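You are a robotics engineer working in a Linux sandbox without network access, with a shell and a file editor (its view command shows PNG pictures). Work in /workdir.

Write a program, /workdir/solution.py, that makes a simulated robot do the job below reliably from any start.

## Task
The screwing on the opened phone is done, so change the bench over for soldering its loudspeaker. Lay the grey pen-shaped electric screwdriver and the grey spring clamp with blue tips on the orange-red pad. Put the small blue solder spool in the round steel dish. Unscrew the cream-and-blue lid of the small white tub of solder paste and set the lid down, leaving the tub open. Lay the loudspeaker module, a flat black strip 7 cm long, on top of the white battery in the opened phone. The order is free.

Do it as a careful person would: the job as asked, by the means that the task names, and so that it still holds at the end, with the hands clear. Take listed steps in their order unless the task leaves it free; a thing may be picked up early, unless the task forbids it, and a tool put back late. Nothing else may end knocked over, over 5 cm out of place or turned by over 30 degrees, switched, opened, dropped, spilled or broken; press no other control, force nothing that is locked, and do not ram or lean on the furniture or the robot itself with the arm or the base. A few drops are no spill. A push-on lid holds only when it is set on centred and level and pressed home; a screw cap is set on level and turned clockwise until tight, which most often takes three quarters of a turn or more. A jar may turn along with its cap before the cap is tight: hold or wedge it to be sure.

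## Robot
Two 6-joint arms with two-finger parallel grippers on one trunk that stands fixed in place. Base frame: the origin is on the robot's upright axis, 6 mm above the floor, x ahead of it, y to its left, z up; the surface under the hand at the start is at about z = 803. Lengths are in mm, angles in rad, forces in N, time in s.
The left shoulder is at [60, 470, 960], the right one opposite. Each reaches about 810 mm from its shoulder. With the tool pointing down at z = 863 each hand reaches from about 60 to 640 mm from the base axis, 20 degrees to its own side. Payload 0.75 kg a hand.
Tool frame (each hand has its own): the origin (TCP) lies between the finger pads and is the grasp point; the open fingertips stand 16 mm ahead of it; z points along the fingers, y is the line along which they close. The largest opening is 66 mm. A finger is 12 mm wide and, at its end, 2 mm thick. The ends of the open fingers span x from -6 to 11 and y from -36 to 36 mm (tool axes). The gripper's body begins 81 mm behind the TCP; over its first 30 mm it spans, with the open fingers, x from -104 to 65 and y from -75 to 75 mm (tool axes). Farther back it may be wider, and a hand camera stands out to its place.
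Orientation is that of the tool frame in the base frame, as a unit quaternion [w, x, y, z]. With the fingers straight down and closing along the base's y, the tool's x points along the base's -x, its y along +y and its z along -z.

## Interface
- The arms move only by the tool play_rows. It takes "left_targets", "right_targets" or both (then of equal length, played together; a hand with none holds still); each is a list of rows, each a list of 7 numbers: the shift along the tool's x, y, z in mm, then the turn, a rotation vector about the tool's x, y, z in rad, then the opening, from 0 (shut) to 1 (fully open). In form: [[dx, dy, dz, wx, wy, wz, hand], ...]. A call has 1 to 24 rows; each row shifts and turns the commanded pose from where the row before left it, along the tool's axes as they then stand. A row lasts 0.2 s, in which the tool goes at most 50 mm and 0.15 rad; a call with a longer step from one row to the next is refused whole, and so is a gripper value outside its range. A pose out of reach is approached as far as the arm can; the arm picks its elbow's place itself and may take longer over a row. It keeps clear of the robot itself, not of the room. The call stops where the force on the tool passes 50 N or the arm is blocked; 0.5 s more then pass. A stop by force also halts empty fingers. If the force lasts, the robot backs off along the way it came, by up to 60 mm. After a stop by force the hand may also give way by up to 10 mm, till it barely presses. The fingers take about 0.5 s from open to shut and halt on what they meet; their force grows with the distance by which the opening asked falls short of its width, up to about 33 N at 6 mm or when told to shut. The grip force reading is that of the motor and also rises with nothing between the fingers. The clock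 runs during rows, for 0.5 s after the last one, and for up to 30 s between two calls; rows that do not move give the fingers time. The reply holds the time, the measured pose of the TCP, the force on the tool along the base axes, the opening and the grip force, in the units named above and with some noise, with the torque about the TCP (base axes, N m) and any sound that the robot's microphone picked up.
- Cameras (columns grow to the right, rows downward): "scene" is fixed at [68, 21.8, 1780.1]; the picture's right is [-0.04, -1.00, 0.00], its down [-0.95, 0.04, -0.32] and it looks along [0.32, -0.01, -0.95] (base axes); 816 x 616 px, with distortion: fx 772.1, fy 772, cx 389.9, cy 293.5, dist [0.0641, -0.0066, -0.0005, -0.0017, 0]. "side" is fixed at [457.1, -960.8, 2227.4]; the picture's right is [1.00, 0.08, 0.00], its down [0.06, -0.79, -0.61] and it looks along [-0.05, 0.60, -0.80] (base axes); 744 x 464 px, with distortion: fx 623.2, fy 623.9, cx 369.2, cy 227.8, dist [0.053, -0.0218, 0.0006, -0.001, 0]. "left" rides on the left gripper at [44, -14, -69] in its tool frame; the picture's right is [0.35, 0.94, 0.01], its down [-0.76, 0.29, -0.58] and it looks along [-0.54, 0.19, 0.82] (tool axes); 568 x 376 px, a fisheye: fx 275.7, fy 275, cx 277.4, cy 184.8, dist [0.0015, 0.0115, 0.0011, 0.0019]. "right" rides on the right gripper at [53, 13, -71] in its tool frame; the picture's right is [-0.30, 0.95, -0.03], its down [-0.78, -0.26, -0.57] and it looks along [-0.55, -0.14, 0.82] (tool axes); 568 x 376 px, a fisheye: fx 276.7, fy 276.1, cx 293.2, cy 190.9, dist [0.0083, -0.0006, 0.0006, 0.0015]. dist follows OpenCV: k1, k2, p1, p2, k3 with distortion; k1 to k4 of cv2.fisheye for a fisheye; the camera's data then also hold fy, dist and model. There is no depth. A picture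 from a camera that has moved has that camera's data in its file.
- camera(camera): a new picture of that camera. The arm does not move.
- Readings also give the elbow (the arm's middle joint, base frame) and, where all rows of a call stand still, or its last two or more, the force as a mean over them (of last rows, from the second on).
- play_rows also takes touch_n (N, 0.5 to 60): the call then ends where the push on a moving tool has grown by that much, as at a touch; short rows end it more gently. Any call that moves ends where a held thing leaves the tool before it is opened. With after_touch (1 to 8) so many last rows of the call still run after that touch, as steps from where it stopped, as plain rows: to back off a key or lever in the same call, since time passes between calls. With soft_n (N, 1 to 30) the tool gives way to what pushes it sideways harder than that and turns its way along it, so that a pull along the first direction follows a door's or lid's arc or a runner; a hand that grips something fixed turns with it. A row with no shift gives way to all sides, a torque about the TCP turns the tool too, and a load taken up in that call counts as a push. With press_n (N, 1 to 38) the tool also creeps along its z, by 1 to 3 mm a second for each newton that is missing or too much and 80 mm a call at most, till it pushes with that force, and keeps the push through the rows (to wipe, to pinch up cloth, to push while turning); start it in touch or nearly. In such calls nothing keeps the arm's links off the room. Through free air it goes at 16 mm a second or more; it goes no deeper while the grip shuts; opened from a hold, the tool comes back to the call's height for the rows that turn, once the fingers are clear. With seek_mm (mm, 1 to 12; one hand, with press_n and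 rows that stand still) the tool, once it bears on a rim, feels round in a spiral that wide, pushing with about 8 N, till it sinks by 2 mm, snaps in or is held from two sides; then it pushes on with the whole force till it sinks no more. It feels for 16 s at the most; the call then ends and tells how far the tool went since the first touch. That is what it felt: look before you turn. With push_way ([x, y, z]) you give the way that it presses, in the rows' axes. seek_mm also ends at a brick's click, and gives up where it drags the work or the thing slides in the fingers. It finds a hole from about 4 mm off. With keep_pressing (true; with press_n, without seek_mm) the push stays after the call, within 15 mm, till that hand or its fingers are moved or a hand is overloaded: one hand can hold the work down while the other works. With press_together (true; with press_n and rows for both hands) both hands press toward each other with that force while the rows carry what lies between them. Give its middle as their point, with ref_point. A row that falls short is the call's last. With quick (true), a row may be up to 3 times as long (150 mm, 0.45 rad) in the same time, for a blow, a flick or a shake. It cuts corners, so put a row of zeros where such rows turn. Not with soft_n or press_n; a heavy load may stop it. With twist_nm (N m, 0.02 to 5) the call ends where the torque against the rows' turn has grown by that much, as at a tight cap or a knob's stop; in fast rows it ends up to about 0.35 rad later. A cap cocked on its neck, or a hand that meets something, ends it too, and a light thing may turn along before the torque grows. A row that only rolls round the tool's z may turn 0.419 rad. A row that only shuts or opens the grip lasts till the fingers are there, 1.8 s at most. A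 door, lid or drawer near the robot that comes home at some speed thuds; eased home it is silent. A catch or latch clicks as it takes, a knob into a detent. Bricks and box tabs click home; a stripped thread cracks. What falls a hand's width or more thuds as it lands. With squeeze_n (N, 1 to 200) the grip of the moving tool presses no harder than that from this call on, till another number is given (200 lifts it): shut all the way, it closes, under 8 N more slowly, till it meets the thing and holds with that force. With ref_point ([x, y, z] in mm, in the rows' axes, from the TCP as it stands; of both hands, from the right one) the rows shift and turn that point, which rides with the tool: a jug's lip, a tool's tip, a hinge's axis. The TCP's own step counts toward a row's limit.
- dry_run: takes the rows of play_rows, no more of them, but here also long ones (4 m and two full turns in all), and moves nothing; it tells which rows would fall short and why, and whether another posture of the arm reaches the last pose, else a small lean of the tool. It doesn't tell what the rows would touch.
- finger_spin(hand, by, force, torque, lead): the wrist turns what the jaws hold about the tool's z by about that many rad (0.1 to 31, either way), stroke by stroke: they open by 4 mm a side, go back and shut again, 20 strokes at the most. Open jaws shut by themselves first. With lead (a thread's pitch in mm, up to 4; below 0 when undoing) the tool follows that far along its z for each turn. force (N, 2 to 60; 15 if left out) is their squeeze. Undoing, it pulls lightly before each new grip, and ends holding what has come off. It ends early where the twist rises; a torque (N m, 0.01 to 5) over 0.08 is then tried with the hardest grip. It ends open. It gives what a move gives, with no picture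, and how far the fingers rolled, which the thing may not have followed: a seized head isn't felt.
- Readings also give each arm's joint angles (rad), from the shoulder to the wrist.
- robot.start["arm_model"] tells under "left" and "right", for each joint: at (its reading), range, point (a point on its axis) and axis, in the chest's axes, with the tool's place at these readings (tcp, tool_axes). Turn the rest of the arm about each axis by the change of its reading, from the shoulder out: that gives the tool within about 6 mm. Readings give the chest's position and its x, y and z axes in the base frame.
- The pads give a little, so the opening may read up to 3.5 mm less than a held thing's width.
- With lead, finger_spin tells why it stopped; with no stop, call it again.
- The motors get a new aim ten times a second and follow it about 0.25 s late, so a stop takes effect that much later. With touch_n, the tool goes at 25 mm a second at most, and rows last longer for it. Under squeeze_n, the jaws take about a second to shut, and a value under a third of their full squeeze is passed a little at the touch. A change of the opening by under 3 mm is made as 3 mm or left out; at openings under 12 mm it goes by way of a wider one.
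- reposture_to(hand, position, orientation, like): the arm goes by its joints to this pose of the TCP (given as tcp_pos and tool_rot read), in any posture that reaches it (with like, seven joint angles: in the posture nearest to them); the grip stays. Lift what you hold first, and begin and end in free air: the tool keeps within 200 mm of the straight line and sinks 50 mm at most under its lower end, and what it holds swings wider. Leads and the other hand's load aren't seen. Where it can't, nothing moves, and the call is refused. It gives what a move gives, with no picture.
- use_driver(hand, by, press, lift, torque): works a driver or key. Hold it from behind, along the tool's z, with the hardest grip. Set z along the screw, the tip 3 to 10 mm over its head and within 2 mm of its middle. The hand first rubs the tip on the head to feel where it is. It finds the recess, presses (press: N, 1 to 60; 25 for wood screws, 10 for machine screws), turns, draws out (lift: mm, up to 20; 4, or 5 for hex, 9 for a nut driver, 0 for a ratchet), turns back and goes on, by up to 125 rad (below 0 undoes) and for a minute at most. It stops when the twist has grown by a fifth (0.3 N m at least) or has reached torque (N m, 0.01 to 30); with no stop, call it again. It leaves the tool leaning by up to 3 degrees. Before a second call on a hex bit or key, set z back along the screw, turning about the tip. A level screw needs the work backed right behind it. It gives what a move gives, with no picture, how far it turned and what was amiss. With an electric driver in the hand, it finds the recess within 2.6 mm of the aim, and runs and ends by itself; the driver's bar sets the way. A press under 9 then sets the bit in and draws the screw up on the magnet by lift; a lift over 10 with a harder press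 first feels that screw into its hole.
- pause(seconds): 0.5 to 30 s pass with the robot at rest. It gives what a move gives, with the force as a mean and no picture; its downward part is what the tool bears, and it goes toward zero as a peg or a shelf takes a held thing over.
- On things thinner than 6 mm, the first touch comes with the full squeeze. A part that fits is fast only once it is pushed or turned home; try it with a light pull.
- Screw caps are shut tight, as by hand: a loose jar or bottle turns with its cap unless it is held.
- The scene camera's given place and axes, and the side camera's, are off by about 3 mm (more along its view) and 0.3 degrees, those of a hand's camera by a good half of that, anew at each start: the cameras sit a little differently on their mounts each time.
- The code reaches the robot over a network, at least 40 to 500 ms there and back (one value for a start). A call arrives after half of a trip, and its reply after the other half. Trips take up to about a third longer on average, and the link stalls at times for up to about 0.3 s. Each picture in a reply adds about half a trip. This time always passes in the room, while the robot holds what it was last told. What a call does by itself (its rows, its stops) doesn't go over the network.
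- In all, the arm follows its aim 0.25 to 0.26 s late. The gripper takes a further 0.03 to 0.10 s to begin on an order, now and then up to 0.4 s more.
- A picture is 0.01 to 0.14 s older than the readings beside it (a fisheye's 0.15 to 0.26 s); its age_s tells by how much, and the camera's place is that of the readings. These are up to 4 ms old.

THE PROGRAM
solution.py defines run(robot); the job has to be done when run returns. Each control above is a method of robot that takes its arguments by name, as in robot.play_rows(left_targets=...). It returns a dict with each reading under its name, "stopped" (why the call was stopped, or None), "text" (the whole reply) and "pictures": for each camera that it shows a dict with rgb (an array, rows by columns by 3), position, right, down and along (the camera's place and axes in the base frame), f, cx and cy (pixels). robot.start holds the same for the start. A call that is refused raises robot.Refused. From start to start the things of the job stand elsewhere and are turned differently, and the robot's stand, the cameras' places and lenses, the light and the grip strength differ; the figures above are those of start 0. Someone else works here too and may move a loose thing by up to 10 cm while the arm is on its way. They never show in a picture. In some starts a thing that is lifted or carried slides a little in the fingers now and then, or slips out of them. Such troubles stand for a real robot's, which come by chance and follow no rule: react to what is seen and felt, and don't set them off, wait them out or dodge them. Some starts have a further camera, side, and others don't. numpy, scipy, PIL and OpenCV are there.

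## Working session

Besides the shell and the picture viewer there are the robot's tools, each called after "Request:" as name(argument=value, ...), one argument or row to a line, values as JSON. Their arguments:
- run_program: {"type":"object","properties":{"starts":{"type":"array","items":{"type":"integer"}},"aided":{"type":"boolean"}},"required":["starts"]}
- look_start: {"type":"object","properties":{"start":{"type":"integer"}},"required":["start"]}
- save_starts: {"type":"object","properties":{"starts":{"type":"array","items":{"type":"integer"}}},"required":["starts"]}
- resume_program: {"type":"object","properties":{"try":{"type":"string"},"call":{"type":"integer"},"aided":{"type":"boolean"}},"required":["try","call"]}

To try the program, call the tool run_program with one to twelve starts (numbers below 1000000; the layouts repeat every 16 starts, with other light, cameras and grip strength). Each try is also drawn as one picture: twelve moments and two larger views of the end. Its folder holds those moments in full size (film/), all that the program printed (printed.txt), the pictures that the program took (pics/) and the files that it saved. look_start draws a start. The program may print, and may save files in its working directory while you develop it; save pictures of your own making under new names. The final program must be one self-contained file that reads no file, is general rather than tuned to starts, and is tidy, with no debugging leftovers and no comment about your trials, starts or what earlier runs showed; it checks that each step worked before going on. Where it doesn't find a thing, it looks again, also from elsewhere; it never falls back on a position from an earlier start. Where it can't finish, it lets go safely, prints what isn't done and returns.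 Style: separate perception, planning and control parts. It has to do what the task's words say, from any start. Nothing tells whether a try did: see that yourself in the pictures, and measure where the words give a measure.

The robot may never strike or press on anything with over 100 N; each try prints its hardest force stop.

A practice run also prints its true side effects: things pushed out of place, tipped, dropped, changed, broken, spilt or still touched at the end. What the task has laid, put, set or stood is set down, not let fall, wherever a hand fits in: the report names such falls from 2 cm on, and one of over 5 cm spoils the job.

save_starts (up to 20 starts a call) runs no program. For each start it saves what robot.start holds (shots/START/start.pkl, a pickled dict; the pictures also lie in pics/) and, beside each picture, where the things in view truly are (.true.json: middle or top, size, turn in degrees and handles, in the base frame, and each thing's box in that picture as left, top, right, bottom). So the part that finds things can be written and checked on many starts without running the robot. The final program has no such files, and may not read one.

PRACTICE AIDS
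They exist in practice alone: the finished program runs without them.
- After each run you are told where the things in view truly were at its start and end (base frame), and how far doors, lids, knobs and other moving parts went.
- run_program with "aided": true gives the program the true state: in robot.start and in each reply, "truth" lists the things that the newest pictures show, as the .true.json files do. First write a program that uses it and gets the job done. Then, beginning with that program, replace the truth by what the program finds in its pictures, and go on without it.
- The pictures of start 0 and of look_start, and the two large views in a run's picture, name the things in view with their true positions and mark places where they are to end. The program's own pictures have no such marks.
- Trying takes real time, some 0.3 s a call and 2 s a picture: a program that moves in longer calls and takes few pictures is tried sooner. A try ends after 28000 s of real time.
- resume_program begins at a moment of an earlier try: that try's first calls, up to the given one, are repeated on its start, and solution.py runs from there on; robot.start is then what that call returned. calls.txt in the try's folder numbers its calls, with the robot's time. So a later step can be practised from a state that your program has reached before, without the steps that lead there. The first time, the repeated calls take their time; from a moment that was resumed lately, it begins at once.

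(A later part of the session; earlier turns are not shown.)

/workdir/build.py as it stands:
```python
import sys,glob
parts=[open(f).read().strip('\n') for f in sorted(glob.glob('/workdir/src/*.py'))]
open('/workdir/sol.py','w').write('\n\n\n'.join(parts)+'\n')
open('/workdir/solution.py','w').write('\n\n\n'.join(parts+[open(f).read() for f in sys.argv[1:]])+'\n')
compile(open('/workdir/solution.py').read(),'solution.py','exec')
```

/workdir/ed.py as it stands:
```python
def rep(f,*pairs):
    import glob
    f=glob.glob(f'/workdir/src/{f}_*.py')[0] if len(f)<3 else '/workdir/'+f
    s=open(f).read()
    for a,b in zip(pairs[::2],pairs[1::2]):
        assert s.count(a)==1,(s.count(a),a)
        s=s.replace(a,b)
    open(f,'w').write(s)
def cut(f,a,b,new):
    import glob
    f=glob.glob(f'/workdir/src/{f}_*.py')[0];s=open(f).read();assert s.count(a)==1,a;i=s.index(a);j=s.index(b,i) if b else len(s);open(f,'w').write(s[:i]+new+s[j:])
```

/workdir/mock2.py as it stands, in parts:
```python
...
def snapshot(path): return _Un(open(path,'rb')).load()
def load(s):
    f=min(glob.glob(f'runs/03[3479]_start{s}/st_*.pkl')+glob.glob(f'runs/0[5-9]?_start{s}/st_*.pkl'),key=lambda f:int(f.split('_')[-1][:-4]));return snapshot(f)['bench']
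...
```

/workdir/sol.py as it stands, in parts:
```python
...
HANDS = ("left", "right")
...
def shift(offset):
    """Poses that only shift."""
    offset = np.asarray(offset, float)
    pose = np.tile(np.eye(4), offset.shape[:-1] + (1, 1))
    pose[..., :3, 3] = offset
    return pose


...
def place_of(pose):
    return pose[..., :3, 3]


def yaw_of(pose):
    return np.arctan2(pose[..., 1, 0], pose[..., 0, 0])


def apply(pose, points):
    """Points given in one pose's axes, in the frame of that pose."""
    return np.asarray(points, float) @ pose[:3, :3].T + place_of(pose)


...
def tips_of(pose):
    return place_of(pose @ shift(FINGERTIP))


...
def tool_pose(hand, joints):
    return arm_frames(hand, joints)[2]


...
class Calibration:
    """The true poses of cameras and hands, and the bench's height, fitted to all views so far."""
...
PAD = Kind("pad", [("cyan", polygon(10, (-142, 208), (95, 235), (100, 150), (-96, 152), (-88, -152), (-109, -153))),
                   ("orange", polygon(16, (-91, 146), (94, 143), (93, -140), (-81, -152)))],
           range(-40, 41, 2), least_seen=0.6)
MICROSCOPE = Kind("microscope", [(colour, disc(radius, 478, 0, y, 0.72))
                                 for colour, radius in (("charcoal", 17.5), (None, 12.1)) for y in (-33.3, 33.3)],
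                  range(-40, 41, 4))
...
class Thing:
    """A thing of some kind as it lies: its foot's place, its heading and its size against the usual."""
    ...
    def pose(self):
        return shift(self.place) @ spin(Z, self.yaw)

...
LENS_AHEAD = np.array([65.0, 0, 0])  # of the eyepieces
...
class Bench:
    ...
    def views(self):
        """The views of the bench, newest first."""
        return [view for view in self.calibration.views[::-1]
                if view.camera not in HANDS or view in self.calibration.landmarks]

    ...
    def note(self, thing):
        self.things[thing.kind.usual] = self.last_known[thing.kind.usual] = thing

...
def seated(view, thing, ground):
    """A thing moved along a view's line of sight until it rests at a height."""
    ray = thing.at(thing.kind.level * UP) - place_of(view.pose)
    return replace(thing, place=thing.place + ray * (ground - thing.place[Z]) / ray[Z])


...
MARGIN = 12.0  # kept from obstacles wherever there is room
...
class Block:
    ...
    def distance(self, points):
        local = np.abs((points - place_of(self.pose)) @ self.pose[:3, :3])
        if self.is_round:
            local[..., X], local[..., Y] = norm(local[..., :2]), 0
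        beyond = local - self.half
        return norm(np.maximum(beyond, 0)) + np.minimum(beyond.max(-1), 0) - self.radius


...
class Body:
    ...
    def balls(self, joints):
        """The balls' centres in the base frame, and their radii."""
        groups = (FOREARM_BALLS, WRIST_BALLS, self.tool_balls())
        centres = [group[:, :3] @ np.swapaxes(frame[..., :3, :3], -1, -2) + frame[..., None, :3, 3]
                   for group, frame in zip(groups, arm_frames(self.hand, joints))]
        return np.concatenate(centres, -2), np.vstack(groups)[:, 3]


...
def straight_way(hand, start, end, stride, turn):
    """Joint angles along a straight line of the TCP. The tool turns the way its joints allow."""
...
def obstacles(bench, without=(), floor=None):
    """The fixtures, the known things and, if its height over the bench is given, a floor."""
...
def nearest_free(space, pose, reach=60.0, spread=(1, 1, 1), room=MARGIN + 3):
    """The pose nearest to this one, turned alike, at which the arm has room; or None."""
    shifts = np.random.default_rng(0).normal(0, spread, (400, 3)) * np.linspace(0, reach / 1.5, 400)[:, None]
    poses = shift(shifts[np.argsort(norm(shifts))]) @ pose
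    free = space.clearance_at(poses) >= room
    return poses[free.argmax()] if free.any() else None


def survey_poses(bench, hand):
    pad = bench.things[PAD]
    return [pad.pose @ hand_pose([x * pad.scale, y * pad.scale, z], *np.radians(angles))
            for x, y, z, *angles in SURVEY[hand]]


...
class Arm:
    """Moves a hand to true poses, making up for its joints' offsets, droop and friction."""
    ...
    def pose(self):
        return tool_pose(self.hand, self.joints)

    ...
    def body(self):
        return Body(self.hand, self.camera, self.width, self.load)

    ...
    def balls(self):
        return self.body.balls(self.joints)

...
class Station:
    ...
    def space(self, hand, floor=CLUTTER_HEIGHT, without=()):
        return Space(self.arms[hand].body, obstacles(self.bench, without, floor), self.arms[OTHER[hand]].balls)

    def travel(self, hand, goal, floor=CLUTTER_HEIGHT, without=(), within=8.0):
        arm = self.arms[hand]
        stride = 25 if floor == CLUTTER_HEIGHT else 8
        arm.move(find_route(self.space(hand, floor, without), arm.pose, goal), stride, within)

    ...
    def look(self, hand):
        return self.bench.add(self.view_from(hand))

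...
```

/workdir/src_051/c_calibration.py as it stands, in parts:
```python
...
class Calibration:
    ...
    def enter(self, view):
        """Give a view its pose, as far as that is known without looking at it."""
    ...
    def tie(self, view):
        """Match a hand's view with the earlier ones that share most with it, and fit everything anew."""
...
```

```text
truly, parts that move: microscope head slides from -19 (shut) to 19 (open) mm: -0 at the start, -0 to -0 on the way, -0 at the end; focus knob turns from -150 (shut) to 150 (open) degrees: -0 at the start, -0 to -0 on the way, -0 at the end; tighten button slides from 0 (shut) to 1 (open) mm: -0 at the start, -0 to -0 on the way, -0 at the end; loosen button slides from 0 (shut) to 1 (open) mm: -0 at the start, -0 to -0 on the way, -0 at the end; screwdriver bit turns from 0 (shut) to 360 (open) degrees: -0 at the start, -0 to -0 on the way, -0 at the end; spray trigger turns from 0 (shut) to 22 (open) degrees: -0 at the start, -0 to -0 on the way, -0 at the end; pliers arm turns from 0 (shut) to 28 (open) degrees: -0 at the start, -0 to -0 on the way, -0 at the end; sprung jaw slides from 0 (shut) to 14 (open) mm: -0 at the start, -0 to -0 on the way, -0 at the end
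Cannot go on: Trouble('stopped in row 11 (right hand): the arm was blocked (hand on something outside); the commanded pose is now the measured one').
Not done: put the solder spool in the dish; lay the screwdriver on the pad; lay the clamp on the pad; open the tub and set its lid down; lay the loudspeaker on the battery.

start 154: the program ran to its end; ended at 511 s after 193 calls; force stops 0; side effects: none; picture: runs/051_start154/film.png
truly, at the start (base frame, mm): electric screwdriver middle [394.0, -98.0, 814.0], turned -81.0 degrees; heat pad middle [526.0, -20.0, 820.0], turned -88.0 degrees; solder spool middle [316.0, 209.0, 818.0], turned -118.0 degrees; parts dish top [322.0, 319.0, 806.0], turned -102.0 degrees; solder paste tub middle [337.0, 145.0, 813.0], turned -100.0 degrees; loudspeaker module middle [356.0, 82.0, 806.0], turned 2.0 degrees; phone battery middle [331.0, -13.0, 812.0], turned -84.0 degrees; spring clamp middle [328.0, -241.0, 811.0], turned -3.0 degrees; red test probe middle [385.0, 77.0, 1027.0], turned 105.0 degrees; flat screwdriver middle [440.0, 319.0, 831.0], turned -85.0 degrees; sprung jaw middle [442.0, 269.0, 817.0], slid to -0.0 (shut 0.0, open 16.0); wire offcut middle [379.0, 233.0, 805.0], turned -99.0 degrees; hex bolt middle [417.0, 205.0, 811.0], turned -80.0 degrees; parts dish middle [322.0, 319.0, 815.0], turned -102.0 degrees; blank card middle [434.0, 301.0, 805.0], turned -88.0 degrees; board holder middle [471.0, 269.0, 814.0], turned -1.0 degrees
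truly, at the end (base frame, mm): electric screwdriver middle [523.0, -27.0, 830.0], turned -131.0 degrees; heat pad middle [527.0, -20.0, 820.0], turned -88.0 degrees; solder spool middle [333.0, 308.0, 822.0], turned -110.0 degrees; parts dish top [326.0, 316.0, 806.0], turned -103.0 degrees; solder paste tub middle [327.0, 146.0, 813.0], turned -100.0 degrees; loudspeaker module middle [330.0, -14.0, 816.0], turned 90.0 degrees; phone battery middle [333.0, -14.0, 812.0], turned -84.0 degrees; spring clamp middle [489.0, -13.0, 829.0], turned -131.0 degrees; spray trigger middle [335.0, -449.0, 816.0], turned to -0.0 degrees (shut 0.0, open 22.0); alcohol sprayer middle [349.0, -404.0, 821.0], turned 4.0 degrees; long driver bit middle [310.0, -348.0, 806.0], turned -35.0 degrees; cotton bud middle [331.0, -337.0, 806.0], turned -26.0 degrees; pliers arm middle [452.0, -501.0, 809.0], turned to -0.0 degrees (shut 0.0, open 28.0); orange pliers middle [446.0, -490.0, 808.0], turned -3.0 degrees; parts dish middle [326.0, 316.0, 815.0], turned -103.0 degrees; 9 V battery middle [482.0, -596.0, 830.0], turned -78.0 degrees
truly, parts that move: sprung jaw slides from 0 (shut) to 16 (open) mm: -0 at the start, -0 to -0 on the way, -0 at the end; microscope head slides from -21 (shut) to 21 (open) mm: -0 at the start, -0 to -0 on the way, -0 at the end; tighten button slides from 0 (shut) to 1 (open) mm: -0 at the start, -0 to -0 on the way, -0 at the end; loosen button slides from 0 (shut) to 1 (open) mm: -0 at the start, -0 to -0 on the way, -0 at the end; screwdriver bit turns from 0 (shut) to 360 (open) degrees: 0 at the start, 0 to 0 on the way, 0 at the end; spray trigger turns from 0 (shut) to 22 (open) degrees: -0 at the start, -0 to -0 on the way, -0 at the end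; pliers arm turns from 0 (shut) to 28 (open) degrees: -0 at the start, -0 to -0 on the way, -0 at the end; clamp arm turns from 0 (shut) to 26 (open) degrees: -0 at the start, -0 to -0 on the way, -0 at the end
The bench is changed over.

start 155: the program ran to its end; ended at 520 s after 186 calls; force stops 0; side effects: none; picture: runs/051_start155/film.png
truly, at the start (base frame, mm): electric screwdriver middle [431.0, -121.0, 726.0], turned -82.0 degrees; heat pad middle [550.0, -54.0, 732.0], turned -89.0 degrees; solder spool middle [358.0, 78.0, 731.0], turned 5.0 degrees; parts dish top [370.0, 249.0, 720.0], turned -101.0 degrees; solder paste tub middle [374.0, 150.0, 726.0], turned -89.0 degrees; loudspeaker module middle [399.0, 40.0, 720.0], turned 1.0 degrees; phone battery middle [376.0, -43.0, 725.0], turned -85.0 degrees; spring clamp middle [369.0, -248.0, 724.0], turned -4.0 degrees; red test probe middle [426.0, 35.0, 917.0], turned 114.0 degrees; microscope head middle [465.0, 44.0, 1031.0], slid to -0.0 (shut -19.0, open 19.0); focus knob middle [540.0, 81.0, 1031.0], turned to -0.0 degrees (shut -150.0, open 150.0); tub lid middle [374.0, 150.0, 736.0], turned -70.0 degrees; flat screwdriver middle [478.0, 251.0, 741.0], turned -86.0 degrees; plastic washer middle [425.0, 133.0, 719.0], turned -77.0 degrees; hex bolt middle [456.0, 150.0, 723.0], turned -81.0 degrees; small circuit board middle [413.0, 101.0, 719.0], turned -36.0 degrees
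truly, at the end (base frame, mm): electric screwdriver middle [548.0, -65.0, 741.0], turned -140.0 degrees; heat pad middle [550.0, -54.0, 732.0], turned -89.0 degrees; solder spool middle [365.0, 257.0, 735.0], turned 26.0 degrees; parts dish top [369.0, 250.0, 720.0], turned -101.0 degrees; solder paste tub middle [375.0, 148.0, 726.0], turned -91.0 degrees; loudspeaker module middle [376.0, -45.0, 728.0], turned -75.0 degrees; phone battery middle [374.0, -44.0, 725.0], turned -85.0 degrees; spring clamp middle [526.0, -24.0, 738.0], turned 19.0 degrees; spray trigger middle [371.0, -433.0, 727.0], turned to -0.0 degrees (shut 0.0, open 22.0); alcohol sprayer middle [384.0, -393.0, 731.0], turned 4.0 degrees; long driver bit middle [347.0, -381.0, 719.0], turned -62.0 degrees; cotton bud middle [363.0, -374.0, 720.0], turned -71.0 degrees; pliers arm middle [476.0, -482.0, 722.0], turned to 0.0 degrees (shut 0.0, open 28.0); orange pliers middle [471.0, -473.0, 721.0], turned -4.0 degrees; 9 V battery middle [506.0, -556.0, 741.0], turned -112.0 degrees; white cable middle [466.0, -365.0, 723.0]
truly, parts that move: microscope head slides from -19 (shut) to 19 (open) mm: -0 at the start, -0 to -0 on the way, -0 at the end; focus knob turns from -150 (shut) to 150 (open) degrees: -0 at the start, -0 to -0 on the way, -0 at the end; tighten button slides from 0 (shut) to 1 (open) mm: -0 at the start, -0 to -0 on the way, -0 at the end; loosen button slides from 0 (shut) to 1 (open) mm: -0 at the start, -0 to -0 on the way, -0 at the end; screwdriver bit turns from 0 (shut) to 360 (open) degrees: 0 at the start, 0 to 0 on the way, 0 at the end; spray trigger turns from 0 (shut) to 22 (open) degrees: -0 at the start, -0 to -0 on the way, -0 at the end; pliers arm turns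 from 0 (shut) to 28 (open) degrees: 0 at the start, 0 to 0 on the way, 0 at the end; sprung jaw slides from 0 (shut) to 14 (open) mm: -0 at the start, -0 to -0 on the way, -0 at the end
The bench is changed over.

start 156: the program ran to its end; ended at 505 s after 185 calls; force stops 0; side effects: none; picture: runs/051_start156/film.png
truly, at the start (base frame, mm): electric screwdriver middle [381.0, -138.0, 825.0], turned -87.0 degrees; heat pad middle [523.0, -75.0, 831.0], turned -95.0 degrees; solder spool middle [318.0, 86.0, 829.0], turned -99.0 degrees; parts dish top [354.0, 321.0, 817.0], turned -96.0 degrees; solder paste tub middle [353.0, 160.0, 824.0], turned -99.0 degrees; loudspeaker module middle [364.0, 48.0, 817.0], turned -5.0 degrees; phone battery middle [328.0, -44.0, 823.0], turned -91.0 degrees; spring clamp middle [313.0, -278.0, 821.0], turned -5.0 degrees; red test probe middle [393.0, 40.0, 1041.0], turned 91.0 degrees; tub lid middle [353.0, 160.0, 835.0], turned -99.0 degrees; tighten button middle [382.0, -134.0, 835.0], slid to -0.0 (shut 0.0, open 1.0); loosen button middle [383.0, -152.0, 835.0], slid to -0.0 (shut 0.0, open 1.0); opened phone middle [327.0, -58.0, 823.0], turned -91.0 degrees; padded envelope middle [330.0, -78.0, 816.0], turned -106.0 degrees; screwdriver bit middle [377.0, -51.0, 826.0], turned to -0.0 degrees (shut 0.0, open 360.0); plastic washer middle [404.0, 150.0, 817.0], turned -83.0 degrees
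truly, at the end (base frame, mm): electric screwdriver middle [522.0, -70.0, 841.0], turned -141.0 degrees; heat pad middle [524.0, -75.0, 831.0], turned -95.0 degrees; solder spool middle [369.0, 318.0, 834.0], turned -80.0 degrees; parts dish top [359.0, 318.0, 817.0], turned -97.0 degrees; solder paste tub middle [354.0, 160.0, 824.0], turned -100.0 degrees; loudspeaker module middle [325.0, -45.0, 827.0], turned -87.0 degrees; phone battery middle [326.0, -45.0, 823.0], turned -91.0 degrees; spring clamp middle [539.0, -109.0, 838.0], turned 39.0 degrees; alcohol sprayer middle [300.0, -441.0, 832.0], turned -3.0 degrees; spray trigger middle [280.0, -485.0, 827.0], turned to -0.0 degrees (shut 0.0, open 22.0); long driver bit middle [267.0, -380.0, 817.0], turned -41.0 degrees; orange pliers middle [387.0, -540.0, 819.0], turned -9.0 degrees; cotton bud middle [289.0, -372.0, 817.0], turned -32.0 degrees; pliers arm middle [392.0, -552.0, 819.0], turned to -0.0 degrees (shut 0.0, open 28.0); white cable middle [415.0, -412.0, 820.0]; yellow toothbrush middle [376.0, -357.0, 821.0], turned -13.0 degrees
truly, parts that move: tighten button slides from 0 (shut) to 1 (open) mm: -0 at the start, -0 to -0 on the way, -0 at the end; loosen button slides from 0 (shut) to 1 (open) mm: -0 at the start, -0 to -0 on the way, -0 at the end; screwdriver bit turns from 0 (shut) to 360 (open) degrees: -0 at the start, -0 to -0 on the way, -0 at the end; spray trigger turns from 0 (shut) to 22 (open) degrees: -0 at the start, -0 to -0 on the way, -0 at the end; pliers arm turns from 0 (shut) to 28 (open) degrees: -0 at the start, -0 to -0 on the way, -0 at the end; sprung jaw slides from 0 (shut) to 16 (open) mm: -0 at the start, -0 to -0 on the way, -0 at the end; clamp arm turns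 from 0 (shut) to 26 (open) degrees: -0 at the start, -0 to -0 on the way, -0 at the end; tweezers leg turns from 0 (shut) to 4 (open) degrees: -0 at the start, -0 to -0 on the way, -0 at the end
The bench is changed over.

start 157: the program ran to its end; ended at 540 s after 191 calls; force stops 0; side effects: none; picture: runs/051_start157/film.png
truly, at the start (base frame, mm): electric screwdriver middle [403.0, -48.0, 807.0], turned -78.0 degrees; heat pad middle [530.0, 35.0, 813.0], turned -85.0 degrees; solder spool middle [292.0, 174.0, 811.0], turned 11.0 degrees; parts dish top [311.0, 391.0, 799.0], turned -101.0 degrees; solder paste tub middle [304.0, 248.0, 806.0], turned -91.0 degrees; loudspeaker module middle [357.0, 128.0, 799.0], turned 5.0 degrees; phone battery middle [336.0, 33.0, 805.0], turned -81.0 degrees; spring clamp middle [344.0, -193.0, 803.0], turned 0.0 degrees; focus knob middle [509.0, 184.0, 1145.0], turned to -0.0 degrees (shut -150.0, open 150.0); red test probe middle [386.0, 125.0, 1019.0], turned 106.0 degrees; flat screwdriver middle [428.0, 368.0, 823.0], turned -82.0 degrees; sprung jaw middle [434.0, 319.0, 810.0], slid to -0.0 (shut 0.0, open 15.0); board holder middle [461.0, 320.0, 806.0], turned 2.0 degrees; microscope head middle [429.0, 137.0, 1145.0], slid to -0.0 (shut -21.0, open 21.0); perforated board middle [480.0, 262.0, 798.0], turned -85.0 degrees; plastic block middle [422.0, 252.0, 801.0], turned -86.0 degrees
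truly, at the end (base frame, mm): electric screwdriver middle [523.0, 36.0, 823.0], turned -129.0 degrees; heat pad middle [531.0, 35.0, 813.0], turned -85.0 degrees; solder spool middle [309.0, 398.0, 815.0], turned 23.0 degrees; parts dish top [313.0, 391.0, 799.0], turned -101.0 degrees; solder paste tub middle [303.0, 247.0, 806.0], turned -91.0 degrees; loudspeaker module middle [336.0, 33.0, 809.0], turned 97.0 degrees; phone battery middle [335.0, 33.0, 805.0], turned -81.0 degrees; spring clamp middle [559.0, 3.0, 819.0], turned -130.0 degrees; spray trigger middle [362.0, -399.0, 809.0], turned to -0.0 degrees (shut 0.0, open 22.0); parts dish middle [313.0, 391.0, 808.0], turned -101.0 degrees; alcohol sprayer middle [374.0, -354.0, 814.0], turned 6.0 degrees; long driver bit middle [329.0, -328.0, 799.0], turned -29.0 degrees; pliers arm middle [480.0, -445.0, 802.0], turned to 0.0 degrees (shut 0.0, open 28.0); orange pliers middle [474.0, -435.0, 801.0], turned 0.0 degrees; tub lid middle [306.0, 306.0, 799.0], turned 149.0 degrees; 9 V battery middle [505.0, -524.0, 823.0], turned -62.0 degrees
truly, parts that move: focus knob turns from -150 (shut) to 150 (open) degrees: -0 at the start, -0 to -0 on the way, -0 at the end; sprung jaw slides from 0 (shut) to 15 (open) mm: -0 at the start, -0 to -0 on the way, -0 at the end; microscope head slides from -21 (shut) to 21 (open) mm: -0 at the start, -0 to -0 on the way, -0 at the end; tighten button slides from 0 (shut) to 1 (open) mm: -0 at the start, -0 to -0 on the way, -0 at the end; loosen button slides from 0 (shut) to 1 (open) mm: -0 at the start, -0 to -0 on the way, -0 at the end; spray trigger turns from 0 (shut) to 22 (open) degrees: -0 at the start, -0 to -0 on the way, -0 at the end; pliers arm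 turns from 0 (shut) to 28 (open) degrees: 0 at the start, 0 to 0 on the way, 0 at the end; clamp arm turns from 0 (shut) to 26 (open) degrees: -0 at the start, -0 to -0 on the way, -0 at the end
The bench is changed over.

start 158: the program ran to its end; ended at 523 s after 196 calls; force stops 0; side effects: none; picture: runs/051_start158/film.png
truly, at the start (base frame, mm): electric screwdriver middle [362.0, -56.0, 744.0], turned -86.0 degrees; heat pad middle [488.0, 5.0, 749.0], turned -93.0 degrees; solder spool middle [319.0, 170.0, 748.0], turned 101.0 degrees; parts dish top [316.0, 324.0, 737.0], turned -78.0 degrees; solder paste tub middle [329.0, 224.0, 743.0], turned -81.0 degrees; loudspeaker module middle [341.0, 112.0, 736.0], turned -3.0 degrees; phone battery middle [310.0, 27.0, 742.0], turned -89.0 degrees; spring clamp middle [289.0, -181.0, 740.0], turned -8.0 degrees; red test probe middle [367.0, 105.0, 939.0], turned 97.0 degrees; loosen button middle [363.0, -68.0, 752.0], slid to -0.0 (shut 0.0, open 1.0); tighten button middle [362.0, -52.0, 753.0], slid to -0.0 (shut 0.0, open 1.0); microscope head middle [408.0, 111.0, 1056.0], slid to -0.0 (shut -19.0, open 19.0); flat screwdriver middle [437.0, 322.0, 758.0], turned -90.0 degrees; red jumper lead middle [493.0, 355.0, 738.0]; heat-shrink sleeve middle [432.0, -74.0, 754.0], turned -132.0 degrees; lint-free wipe middle [306.0, -129.0, 737.0], its own corners [[267.0, -98.0, 735.0], [269.0, -163.0, 735.0], [346.0, -161.0, 735.0], [345.0, -100.0, 735.0]], 100% lying open
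truly, at the end (base frame, mm): electric screwdriver middle [485.0, -2.0, 759.0], turned -140.0 degrees; heat pad middle [488.0, 5.0, 749.0], turned -93.0 degrees; solder spool middle [310.0, 314.0, 752.0], turned 132.0 degrees; parts dish top [315.0, 320.0, 737.0], turned -78.0 degrees; solder paste tub middle [328.0, 220.0, 743.0], turned -82.0 degrees; loudspeaker module middle [309.0, 25.0, 745.0], turned 90.0 degrees; phone battery middle [309.0, 27.0, 742.0], turned -89.0 degrees; spring clamp middle [451.0, 21.0, 756.0], turned -130.0 degrees; 9 V battery middle [405.0, -507.0, 758.0], turned -65.0 degrees; spray trigger middle [280.0, -371.0, 745.0], turned to -0.0 degrees (shut 0.0, open 22.0); pliers arm middle [382.0, -428.0, 739.0], turned to -0.0 degrees (shut 0.0, open 28.0); orange pliers middle [378.0, -418.0, 738.0], turned -8.0 degrees; button middle [380.0, -653.0, 786.0], slid to -0.0 (shut 0.0, open 1.0); alcohol sprayer middle [296.0, -331.0, 750.0], turned -1.0 degrees; parts dish middle [315.0, 320.0, 744.0], turned -78.0 degrees; tub lid middle [398.0, 361.0, 736.0], turned 169.0 degrees
truly, parts that move: loosen button slides from 0 (shut) to 1 (open) mm: -0 at the start, -0 to -0 on the way, -0 at the end; tighten button slides from 0 (shut) to 1 (open) mm: -0 at the start, -0 to -0 on the way, -0 at the end; microscope head slides from -19 (shut) to 19 (open) mm: -0 at the start, -0 to -0 on the way, -0 at the end; screwdriver bit turns from 0 (shut) to 360 (open) degrees: 0 at the start, 0 to 0 on the way, 0 at the end; pliers arm turns from 0 (shut) to 28 (open) degrees: -0 at the start, -0 to -0 on the way, -0 at the end; spray trigger turns from 0 (shut) to 22 (open) degrees: -0 at the start, -0 to -0 on the way, -0 at the end; button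 slides from 0 (shut) to 1 (open) mm: -0 at the start, -0 to -0 on the way, -0 at the end; sprung jaw slides from 0 (shut) to 14 (open) mm: -0 at the start, -0 to -0 on the way, -0 at the end
The bench is changed over.
```

```bash
cd /workdir; cut -c1-220 runs/051_start153/trace.txt; cat src/c_calibration.py | sed -n 1,300p | grep -n "def " 
```

```text
1   go l [-0.3 -3.4 -1.9]
2   go r [-1.1  2.5 -4.2]
3  locate microscope ['s'] (array([393.4,  75.7, 740.6]), 5, 0.896, 0.45) 0.4s
3  locate pad ['s'] (array([545.6,   6.7, 740.5]), 5, 0.92, 0.26) 0.7s
4   go l [-1.1  0.  -4.8]
4  move l 1 [305.  217.3 885.7] miss [-1.1  0.  -4.8] 0.6 F [-8.7 11.4  0.4] w 66.0
6  add left h 732.1 [-0.1 -0.1 -0.2  0.4  0.  -0.2] 1.6s
7   go l [ 0.  -2.2 -2.6]
7  move l 1 [338.9 264.1 837.9] miss [ 0.  -2.2 -2.6] 0.1 F [ 2.6 -2.8  6.5] w 66.0
9  add left h 731.4 [-0.2 -0.2 -0.1  0.2 -0.8 -0. ] 1.9s
11   go l [ 0.5  0.6 -1.1]
11  move l 1 [332.3 187.7 814.4] miss [ 0.5  0.6 -1.1] 0.3 F [-9.3 11.1  2.7] w 66.0
13  add left h 729.9 [-0.   0.3 -0.3 -0.   0.7  1. ] 1.6s
15   go l [0.5 1.3 1.1]
15  move l 1 [339.5 144.9 806.5] miss [0.5 1.3 1.1] 0.1 F [  9.4 -10.8  -5.3] w 66.0
17  add left h 730.3 [ 0.  -0.5  0.   1.1 -0.9 -0.6] 1.2s
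18   go l [-0.3  2.  -2.4]
18  move l 1 [341.8 176.1 798.1] miss [-0.3  2.  -2.4] 0.5 F [-10.4  11.8   2. ] w 66.0
20  add left h 730.4 [ 0.3 -0.2 -0.2  0.4 -0.6  0.7] 1.8s
22   go l [-1.7 -1.6 -1.9]
22  move l 1 [298.3 478.4 998.1] miss [-1.7 -1.6 -1.9] 0.3 F [  1.1  -2.  -10.2] w 66.0
23   go r [ 0.8 -0.8 -2.9]
23  move r 1 [ 339.5 -113.3  887.7] miss [ 0.8 -0.8 -2.9] 0.2 F [-10.4 -14.1  -2.3] w 66.0
25  add right h 731.0 [-0.1 -0.2 -0.2 -0.3 -0.   1.6] 2.3s
26   go r [-1.1  2.2 -0.9]
26  move r 1 [ 374.3 -162.6  829.6] miss [-1.1  2.2 -0.9] 0.4 F [2.  2.4 6.1] w 66.0
28  add right h 730.9 [-0.6 -0.3 -0.3 -1.3 -1.5  1.9] 2.3s
30   go r [0.  0.4 0.4]
30  move r 1 [489.2 -90.  840.9] miss [0.  0.4 0.4] 0.1 F [-23.8 -19.9  -1.2] w 66.0
32  add right h 730.1 [-0.1  0.4 -0.2  0.7 -0.1 -1.4] 2.1s
33   go r [ 0.5 -1.  -1.3]
33  move r 1 [345.9  25.6 809.2] miss [ 0.5 -1.  -1.3] 0.4 F [11.9 13.2 -4.8] w 66.0
35  add right h 729.4 [ 0.1 -0.5  0.3  0.3 -0.   1.3] 1.1s
36 TROUBLE stopped in row 11 (right hand): the arm was blocked (hand on something outside); the commanded pose is now the measured one
17:def well_seen(view, points):
23:def landmarks_of(view, height):
34:def texture(view, grid):
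43:def match_patch(patch, window):
59:def match_views(view, other, landmarks, height, coarseness, reach):
89:def level_hits(poses, rays, heights):
95:def lowest_level(heights, guess):
102:def finger_shift(views, mount):
106:    def outline(moved):
126:def overhangs(hand, joints):
132:def joint_errors(hand, joints, errors):
145:    def __init__(self, views, landmarks, matches):
155:    def gaps(self, step=np.zeros(13)):
161:    def equations(self, tolerance):
176:    def __init__(self):
184:    def true_joints(self, hand, read):
187:    def read_joints(self, hand, true):
190:    def pose_of(self, view, shared, own):
196:    def enter(self, view):
208:    def find_mount(self, hand):
217:    def tie(self, view):
235:    def place_views(self, errors):
241:    def pose_slopes(self):
252:    def adjust(self, tolerances):
285:def rough_height(fixed, moving):
287:    def agreement(view, height):
```

View /workdir/runs/051_start153/film.png

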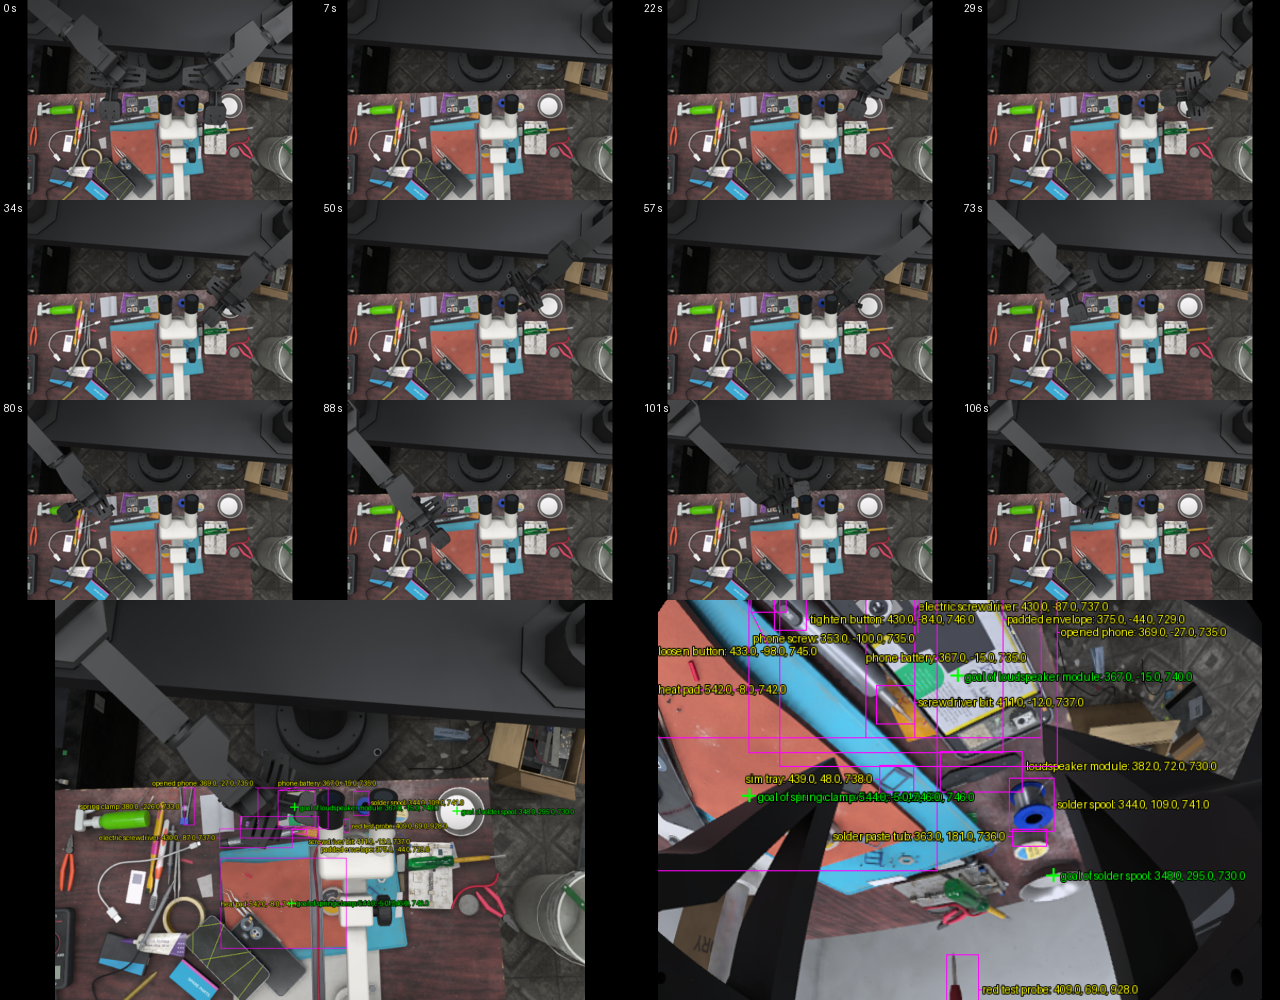

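```bash
cd /workdir && export OMP_NUM_THREADS=1 OPENBLAS_NUM_THREADS=1 && cat > t73.py <<'E'
from mock2 import *
np.set_printoptions(precision=0,suppress=True,linewidth=170)
d='runs/051_start153/'
L=pickle.load(open(d+'log.pkl','rb'));Bn=pickle.load(open(d+'bench.pkl','rb'))
print(len(L));print(L[36][2]['text'][:1200])
print(Bn['things'],Bn['height'],{k:np.round(e*1000) for k,e in Bn['errors'].items()})
print(Bn['mounts']['right'][:3,3])
D=snapshot('runs/047_start57/st_40.pkl');B=D['bench'];print(B.things[MICROSCOPE].place,B.things[MICROSCOPE].yaw,B.height,B.things[PAD].place,B.things[PAD].scale,D['arms']['right'].camera)
E
python3 t73.py; sed -n 126,140p src/c_calibration.py;  sed -n 176,216p src/c_calibration.py
```

```text
37
t: 105.7
left_tcp_pos: [310.8, 481.8, 1014.6]
left_tool_rot: [0.019, 0.026, 0.999, 0.02]
left_force: [-2.3, -0.9, -1.4]
left_torque: [-0.03, -0.24, -0.04]
left_gripper_width: 66.0
left_grip_force: 0.1
left_joint angles: [-0.016, -0.372, 0.0, 2.1, -0.04, 1.374, -0.061]
left_elbow: [7.1, 468.9, 1261.2]
right_tcp_pos: [377.7, -34.6, 841.1]
right_tool_rot: [0.071, -0.622, 0.772, 0.11]
right_force: [1.5, 1.9, 2.8]
right_torque: [-0.35, 0.21, 0.11]
right_gripper_width: 66.0
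right_grip_force: 0.1
right_joint angles: [0.871, 0.656, 0.0, 1.353, 0.23, 0.96, -0.602]
right_elbow: [208.1, -294.1, 1161.1]
right joints allow a turn about the tool's z of: [3.665, -2.443]
chest position: [0.2, -0.1, 960.1]
chest axes: [[1.0, 0.0, 0.0], [0.0, 1.0, 0.0], [0.0, 0.0, 1.0]]
stops so far: 1
stopped in row 11 (right hand): the arm was blocked (hand on something outside); the commanded pose is now the measured one
{'microscope': (array([393.,  76., 741.]), np.float64(0.0846783733200653), np.float64(0.8963787074281956)), 'pad': (array([546.,   7., 741.]), np.float64(0.0846783733200653), np.float64(0.9201964878339246))} 729.4200576884065 {'left': array([ -29.,    1.,   -2.,   44.,   42.,   20.,   -4.,    8.,    0.,    3., -501., -113.,   53.,    1.,   -1.,   -0.]), 'right': array([  17.,    4.,    6.,  -16.,  -44.,  -30.,   -3.,   12.,    1.,   -9., -120.,  274.,  -37.,    1.,   -3.,   -0.]), 'scene': array([ -182.,   781., -5526.,     2.,    -3.,   -15.])}
[ 45.  16. -70.]
[391.  78. 729.] 0.12318623175948479 728.6764477298636 [539.  -4. 729.] 0.8782344027662906 [ 55.  14. -85.]
def overhangs(hand, joints):
    """How far out from the shoulder the hand's weight and the elbow are."""
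    weight = place_of(tool_pose(hand, joints) @ shift(-140 * UP)) - shoulder_of(hand)
    return norm(weight[..., :2]), UPPER_ARM[X] * np.cos(joints[..., 1]) + UPPER_ARM[Z] * np.sin(joints[..., 1])


def joint_errors(hand, joints, errors):
    """By how much the true joint angles differ from the read ones."""
    forearm, wrist, tool = arm_frames(hand, joints)
    reach, elbow = overhangs(hand, joints)
    hanging = np.cross(tool[..., :3, Z], -UP)
    loads = np.stack([reach / 400 - 1, (reach - elbow) / 300 - 1, -SIDE[hand] * (hanging * forearm[..., :3, X]).sum(-1),
                      (hanging * wrist[..., :3, Y]).sum(-1)], -1)
    return errors[:6] + (loads * errors[6:10]) @ np.eye(6)[1:5]

    def __init__(self):
        self.height = None
        self.views, self.mounts = [], {}
        self.matches = {}  # by pair of views
        self.landmarks = {}  # by view
        self.likely = {hand: ARM_ERRORS for hand in HANDS}  # by camera and by view, as are the errors
        self.errors = {hand: 0 * ARM_ERRORS for hand in HANDS}

    def true_joints(self, hand, read):
        return read + joint_errors(hand, read, self.errors[hand])

    def read_joints(self, hand, true):
        return true - joint_errors(hand, true - self.errors[hand][:6], self.errors[hand])

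    def pose_of(self, view, shared, own):
        if view.camera not in HANDS:
            return view.given @ from_step(shared)
        tool = tool_pose(view.camera, view.joints + joint_errors(view.camera, view.joints, shared))
        return tool @ shift(FINGERTIP) @ from_step(shared[10:] + own) @ shift(-FINGERTIP) @ self.mounts[view.camera]

    def enter(self, view):
        """Give a view its pose, as far as that is known without looking at it."""
        self.views.append(view)
        for key, likely in ((view.camera, FIXED_CAMERA_ERRORS), (view, SINGLE_VIEW_ERRORS)):
            self.likely.setdefault(key, likely)
            self.errors.setdefault(key, 0 * likely)
        if view.camera in HANDS:
            self.find_mount(view.camera)
            for corners in finger_corners(view.opening):
                view.hide(apply(np.linalg.inv(self.mounts[view.camera]), corners))
        view.pose = self.pose_of(view, self.errors[view.camera], self.errors[view])

    def find_mount(self, hand):
        views = [view for view in self.views if view.camera == hand]
        given = np.array([np.linalg.inv(tool_pose(hand, view.joints)) @ view.given for view in views])
        mount = given[0] @ from_step(step_between(given[0], given).mean(0))
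        for view in views:
            view.joints = joints_for(hand, view.given @ np.linalg.inv(mount))
        wide = [view for view in views if view.opening > FULL_OPENING - 1]
        self.mounts[hand] = shift(finger_shift(wide, mount)) @ mount if wide else mount
```

```bash
cd /workdir && export OMP_NUM_THREADS=1 OPENBLAS_NUM_THREADS=1 && cat > t73.py <<'E'
from mock2 import *
np.set_printoptions(precision=0,suppress=True,linewidth=170)
d='runs/051_start153/'
L=pickle.load(open(d+'log.pkl','rb'));Bn=pickle.load(open(d+'bench.pkl','rb'))
D=snapshot('runs/047_start57/st_40.pkl');B=D['bench']
C=Calibration();C.errors.update(Bn['errors'])
class Lk: readings=L[0][2];arms=[]
a=Arm(Lk,'right',C)
a.camera=Arm(Lk,'right',Calibration()).camera;print(a.camera)
blocks=obstacles(B)[:10]
lens=B.things[MICROSCOPE].pose@shift(B.scale*LENS_AHEAD)
def show(j):
    c,r=a.body.balls(j);G=np.array([b.distance(c)-r for b in blocks]);k=np.unravel_index(G.argmin(),G.shape)
    print(tips_of(tool_pose('right',j)),G.min(1),'part',k[0]-1,'ball',k[1],apply(np.linalg.inv(lens),c[k[1]])/B.scale,r[k[1]])
for i in (35,36):
    Lk.readings=L[i][2];show(a.joints)
Lk.readings=L[35][2]
pad=Thing(PAD,*Bn['things']['pad']);B.things[PAD]=pad
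for j in straight_way('right',a.pose,survey_poses(B,'right')[4],25,.085): show(j)
print(len(L[36][1]['right_targets']), len(a.body.balls(a.joints)[1]))
E
python3 t73.py
```

```text
[ 47.  16. -80.]Traceback (most recent call last):
  File "/workdir/t73.py", line 16, in <module>
    Lk.readings=L[i][2];show(a.joints)
                             ^^^^^^^^
  File "/workdir/sol.py", line 1730, in joints
    return self.calibration.true_joints(self.hand, self.read_joints())
                                                   ~~~~~~~~~~~~~~~~^^
  File "/workdir/sol.py", line 1724, in read_joints
    pose = tool_pose(self.hand, np.delete(self.read("joint angles"), 2))
                                          ~~~~~~~~~^^^^^^^^^^^^^^^^
  File "/workdir/sol.py", line 1721, in read
    return np.asarray(self.link.readings[f"{self.hand}_{name}"], float)
                      ~~~~~~~~~~~~~~~~~~^^^^^^^^^^^^^^^^^^^^^^^
KeyError: 'right_joint angles'
```

```bash
cd /workdir && export OMP_NUM_THREADS=1 OPENBLAS_NUM_THREADS=1 && sed -i 's/in (35,36)/in (34,36)/; s/L\[35\]/L[34]/' t73.py && python3 t73.py
```

```text
[ 47.  16. -80.]
[348.  25. 809.] [108.  54.  52.  39.  39.  40. 107. 111. 123. 112.] part 3 ball 36 [-113.  -25.  266.] 17.0
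[377. -25. 822.] [132.  19.  33.  60.  15.  -3.  79. 104. 110.  66.] part 4 ball 36 [-58. -50. 268.] 17.0
[348.  25. 809.] [108.  54.  52.  39.  39.  40. 107. 111. 123. 112.] part 3 ball 36 [-113.  -25.  266.] 17.0
[354.  17. 810.] [114.  45.  56.  47.  30.  31. 101. 111. 123. 103.] part 3 ball 36 [-101.  -30.  266.] 17.0
[360.   9. 811.] [119.  36.  48.  56.  22.  23.  95. 111. 122.  92.] part 3 ball 36 [-89. -35. 265.] 17.0
[366.   1. 811.] [123.  29.  40.  58.  17.  14.  90. 111. 122.  83.] part 4 ball 36 [-78. -40. 264.] 17.0
[372.  -7. 812.] [128.  23.  34.  56.  15.   5.  86. 111. 122.  73.] part 4 ball 36 [-66. -47. 263.] 17.0
[378. -15. 813.] [133.  19.  30.  57.  17.   0.  84. 111. 122.  65.] part 4 ball 36 [-55. -54. 262.] 17.0
[384. -23. 814.] [138.  18.  28.  59.  22.  -0.  82. 112. 122.  59.] part 4 ball 36 [-44. -61. 261.] 17.0
[390. -31. 815.] [144.  19.  30.  61.  24.   0.  82. 113. 123.  54.] part 4 ball 37 [-56. -61. 263.] 17.0
[396. -39. 815.] [149.  23.  33.  63.  29.   1.  82. 113. 124.  51.] part 4 ball 37 [-44. -68. 262.] 17.0
[402. -46. 816.] [155.  25.  35.  68.  37.   6.  83. 114. 125.  52.] part 4 ball 37 [-33. -76. 261.] 17.0
[409. -54. 817.] [160.  29.  40.  75.  47.  12.  84. 115. 126.  55.] part 4 ball 37 [-22. -85. 260.] 17.0
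[415. -62. 818.] [166.  35.  47.  83.  58.  19.  87. 117. 127.  55.] part 4 ball 37 [-12. -94. 259.] 17.0
[421. -70. 819.] [172.  43.  55.  92.  70.  26.  91. 118. 128.  59.] part 4 ball 37 [  -1. -103.  259.] 17.0
[427. -78. 820.] [178.  53.  64. 103.  82.  35.  95. 119. 129.  64.] part 4 ball 37 [   9. -114.  259.] 17.0
[433. -86. 821.] [183.  63.  74. 106.  95.  44. 100. 121. 131.  72.] part 4 ball 37 [  18. -125.  259.] 17.0
17 57
```

```bash
cd /workdir && export OMP_NUM_THREADS=1 OPENBLAS_NUM_THREADS=1 && python3 - <<'E'
from ed import rep
rep('dd','''        for view in hand_views:
            calibration.tie(view)
''','''        for view in hand_views:
            self.tie(view)
''',
'''    def add(self, view):
        self.calibration.enter(view)
        if view.camera in HANDS:
            self.calibration.tie(view)
''','''    def tie(self, view):
        """Improve the calibration by a hand's view, and move the fixtures to where that puts them."""
        scene = self.calibration.views[0]
        to_scene = np.linalg.inv(scene.pose)
        self.calibration.tie(view)
        for fixture in (self.things[MICROSCOPE], self.things[PAD]):
            pose = scene.pose @ to_scene @ fixture.pose
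            self.note(seated(scene, replace(fixture, place=place_of(pose), yaw=yaw_of(pose)), self.height))

    def add(self, view):
        self.calibration.enter(view)
        if view.camera in HANDS:
            self.tie(view)
''')
rep('h','''        for pose in poses:
            pose = nearest_free(self.space(hand), pose, room=2 * MARGIN)
            if pose is not None:
                try:
                    self.travel(hand, pose, within=10)
                except NoWay:
                    continue
                yield self.look(hand)
''','''        for pose in poses:
            former, pose = self.arms[hand].pose, nearest_free(self.space(hand), pose, room=2 * MARGIN)
            if pose is not None:
                try:
                    self.travel(hand, pose, within=10)
                except NoWay:
                    pass
                except Trouble as trouble:
                    print(f"Trying to look with the {hand} hand: {trouble}.")
                    self.travel(hand, former, within=10)
                else:
                    yield self.look(hand)
''')
E
python3 build.py
sed -n 217,300p src/c_calibration.py; sed -n '/^class Thing/,/^def candidates/p' src/d_things.py | head -60
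```

```text
    def tie(self, view):
        """Match a hand's view with the earlier ones that share most with it, and fit everything anew."""
        landmarks = landmarks_of(view, self.height + 5)
        if len(landmarks) < 12:
            return
        fixed = {other.camera: other for other in self.views[::-1] if other.camera not in HANDS}
        moving = sorted(self.landmarks, key=lambda other: -np.sum(
            well_seen(other, landmarks) * np.minimum(view.pixel_size(landmarks) / other.pixel_size(landmarks), 1)))
        earlier = sum(other.camera == view.camera for other in moving)
        for coarseness, reach in ((2, 26), (2, 10), (1, 5))[(earlier > 0) + (earlier > 2):]:
            landmarks = self.landmarks[view] = landmarks_of(view, self.height + 5)
            for other in [*fixed.values(), *moving[:4]]:
                rows = np.vstack([match_views(view, other, landmarks, self.height + above, coarseness, reach)
                                  for above in ((0, 11) if coarseness == 1 else (5,))])
                rows = rows[np.argsort(rows[:, 7])]
                self.matches[view, other] = rows[np.unique(rows[:, 0], return_index=True)[1]]
            self.adjust([coarseness * reach, reach, 3, 2, 1.5, 1.5, 1.5, 1.5])

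    def place_views(self, errors):
        """Take all errors from one vector, and set the views' poses by them."""
        self.errors = dict(zip(self.errors, np.split(errors, np.cumsum([*map(len, self.errors.values())]))))
        for view in self.views:
            view.pose = self.pose_of(view, self.errors[view.camera], self.errors[view])

    def pose_slopes(self):
        """How each view's pose changes with each of the errors."""
        rows = []
        for view in self.views:
            errors = np.r_[self.errors[view.camera], self.errors[view]]
            poses = np.array([self.pose_of(view, each[:-6], each[-6:]) for each in errors + TINY * np.eye(len(errors))])
            slopes = step_between(view.pose, poses).T / TINY
            blocks = {view.camera: slopes[:, :-6], view: slopes[:, -6:]}
            rows.append([blocks.get(key, np.zeros((6, len(each)))) for key, each in self.errors.items()])
        return np.block(rows)

    def adjust(self, tolerances):
        """Bundle adjustment: Gauss-Newton steps in the errors, the bench's height and the landmarks' heights."""
        bundle = Bundle(self.views, self.landmarks, self.matches)
        if len(bundle.rows) < 10:
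            return
        likely, errors = np.concatenate([*self.likely.values(), [30]]), np.concatenate([*self.errors.values()])
        self.place_views(errors)
        chain = sparse.block_diag([self.pose_slopes(), [[1]]]).toarray()
        size = len(chain)
        over_bench = sparse.hstack([sparse.csr_matrix((len(bundle.heights), size - 1)),
                                    -np.ones((len(bundle.heights), 1)), sparse.eye(len(bundle.heights))])
        former_height = self.height
        for tolerance in tolerances:
            normal, pull = bundle.equations(tolerance)
            bare = bundle.plain & (normal.diagonal()[size:] * tolerance**2 > 1)
            weights = (15.0 * len(self.landmarks))**-2 / np.hypot(1, (bundle.heights - self.height) / 60)
            if tolerance < 2 and bare.sum() > 40:
                self.height = lowest_level(bundle.heights[bare], former_height)
                weights += 3 * bare * np.clip(1 - ((bundle.heights - self.height) / 2.5)**2, 0, 1)**2
            normal = (normal + over_bench.T @ sparse.diags(weights) @ over_bench).tocsr()
            pull -= over_bench.T @ (weights * (bundle.heights - self.height))
            link, inverse = normal[:size, size:], sparse.diags(1 / normal.diagonal()[size:])
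            reduced = (normal[:size, :size] - link @ inverse @ link.T).toarray()
            reduced_pull = pull[:size] - link @ inverse @ pull[size:]
            step = np.linalg.solve(chain.T @ reduced @ chain + np.diag(likely**-2),
                                   chain.T @ reduced_pull - np.r_[errors, 0] / likely**2)
            bundle.heights += inverse @ (pull[size:] - link.T @ (chain @ step))
            self.height, errors = self.height + step[-1], errors + step[:-1]
            self.place_views(errors)
        for view, landmarks in self.landmarks.items():
            landmarks[:, Z] = bundle.heights[bundle.firsts[view]:][:len(landmarks)]


def rough_height(fixed, moving):
    """The level at which the hands' views agree best with a fixed view."""
    def agreement(view, height):
        rows = match_views(view, fixed, landmarks_of(view, height), height, 2, 26)
        if len(rows) < 5:
            return 0, 0
        points = np.float32([apply(view.pose, rows[:, 1:4])[:, :2], apply(fixed.pose, rows[:, 4:7])[:, :2]])
        fit, inliers = cv2.estimateAffinePartial2D(*points, ransacReprojThreshold=6)
        near, far = view.pose[Z, 3] - height, fixed.pose[Z, 3] - height
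        ratio = norm(fit[:, 0])
        return inliers.sum(), height + (1 - ratio) / (1 / near - ratio / far)

    votes = np.array([agreement(view, height) for view in moving for height in range(680, 860, 30)])
    if votes[:, 0].max() < 12:
        raise Trouble("the hands' cameras and the scene camera show nothing in common")
    return np.average(votes[:, 1], weights=votes[:, 0]**2) - USUAL_RELIEF
class Thing:
    """A thing of some kind as it lies: its foot's place, its heading and its size against the usual."""
    kind: Kind
    place: np.ndarray
    yaw: float
    scale: float
    score: float = 0.0

    @property
    def pose(self):
        return shift(self.place) @ spin(Z, self.yaw)

    def at(self, points):
        """Points of the kind's model, in the base frame."""
        return apply(self.pose, np.asarray(points) * self.scale)

    def own(self, points):
        """Points of the base frame, in the kind's model."""
        return apply(np.linalg.inv(self.pose), points) / self.scale

    def is_over(self, points, border=0.0):
        """Which points lie within the thing's circle or rectangle and a border round it."""
        own = self.own(points)[..., :2]
        if self.kind.is_round:
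            return norm(own) < self.kind.radius + border
        return np.all((own > self.kind.low[:2] - border) & (own < self.kind.high[:2] + border), -1)

    def hull(self, face):
        """The outer corners of one of its faces."""
        return outer_corners(self.at(self.kind.faces[face][1]))

    def covers(self, points, face=0):
        """The share of some points, or of a single one, that lie within a face's hull."""
        hull = self.hull(face)[:, :2].astype(np.float32)
        return np.mean([cv2.pointPolygonTest(hull, point[:2], False) > 0 for point in np.atleast_2d(points)])


def outline_steps(view, thing, span):
    """The change of shade across and along a thing's edges, over twice a span in mm, and which are seen."""
    along = max(span, view.pixel_size(thing.place)) / thing.scale * thing.kind.tangents
    across = np.cross(along, UP)
    pixels = view.project(thing.at(thing.kind.edges + np.array([across, -across, along, -along])))
    shades = sample(view.shades, pixels) * SHADE_WEIGHTS
    return norm(shades[0] - shades[1]), norm(shades[2] - shades[3]), sample(view.valid, pixels).all(0)


def seen_share(view, thing):
    return well_seen(view, thing.at(thing.kind.edges)).mean()


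def score_in(view, thing):
    """From 0 to 1, how well a view bears out a thing's edges and colours."""
    across, along, seen = outline_steps(view, thing, 1.0)
    edges = np.sum(seen * (across**2 - along**2) / (across**2 + along**2 + 0.12**2)) / max(seen.sum(), 0.8 * len(seen))
    colours, lightness = [], None
    for colour, spots in thing.kind.spots.items():
        pixels = view.project(thing.at(spots))
        shades = sample(view.shades, pixels)[sample(view.valid, pixels) > 0]
        if colour in EVEN_COLOURS and len(shades):
            lightness = np.median(shades[:, 0])
```

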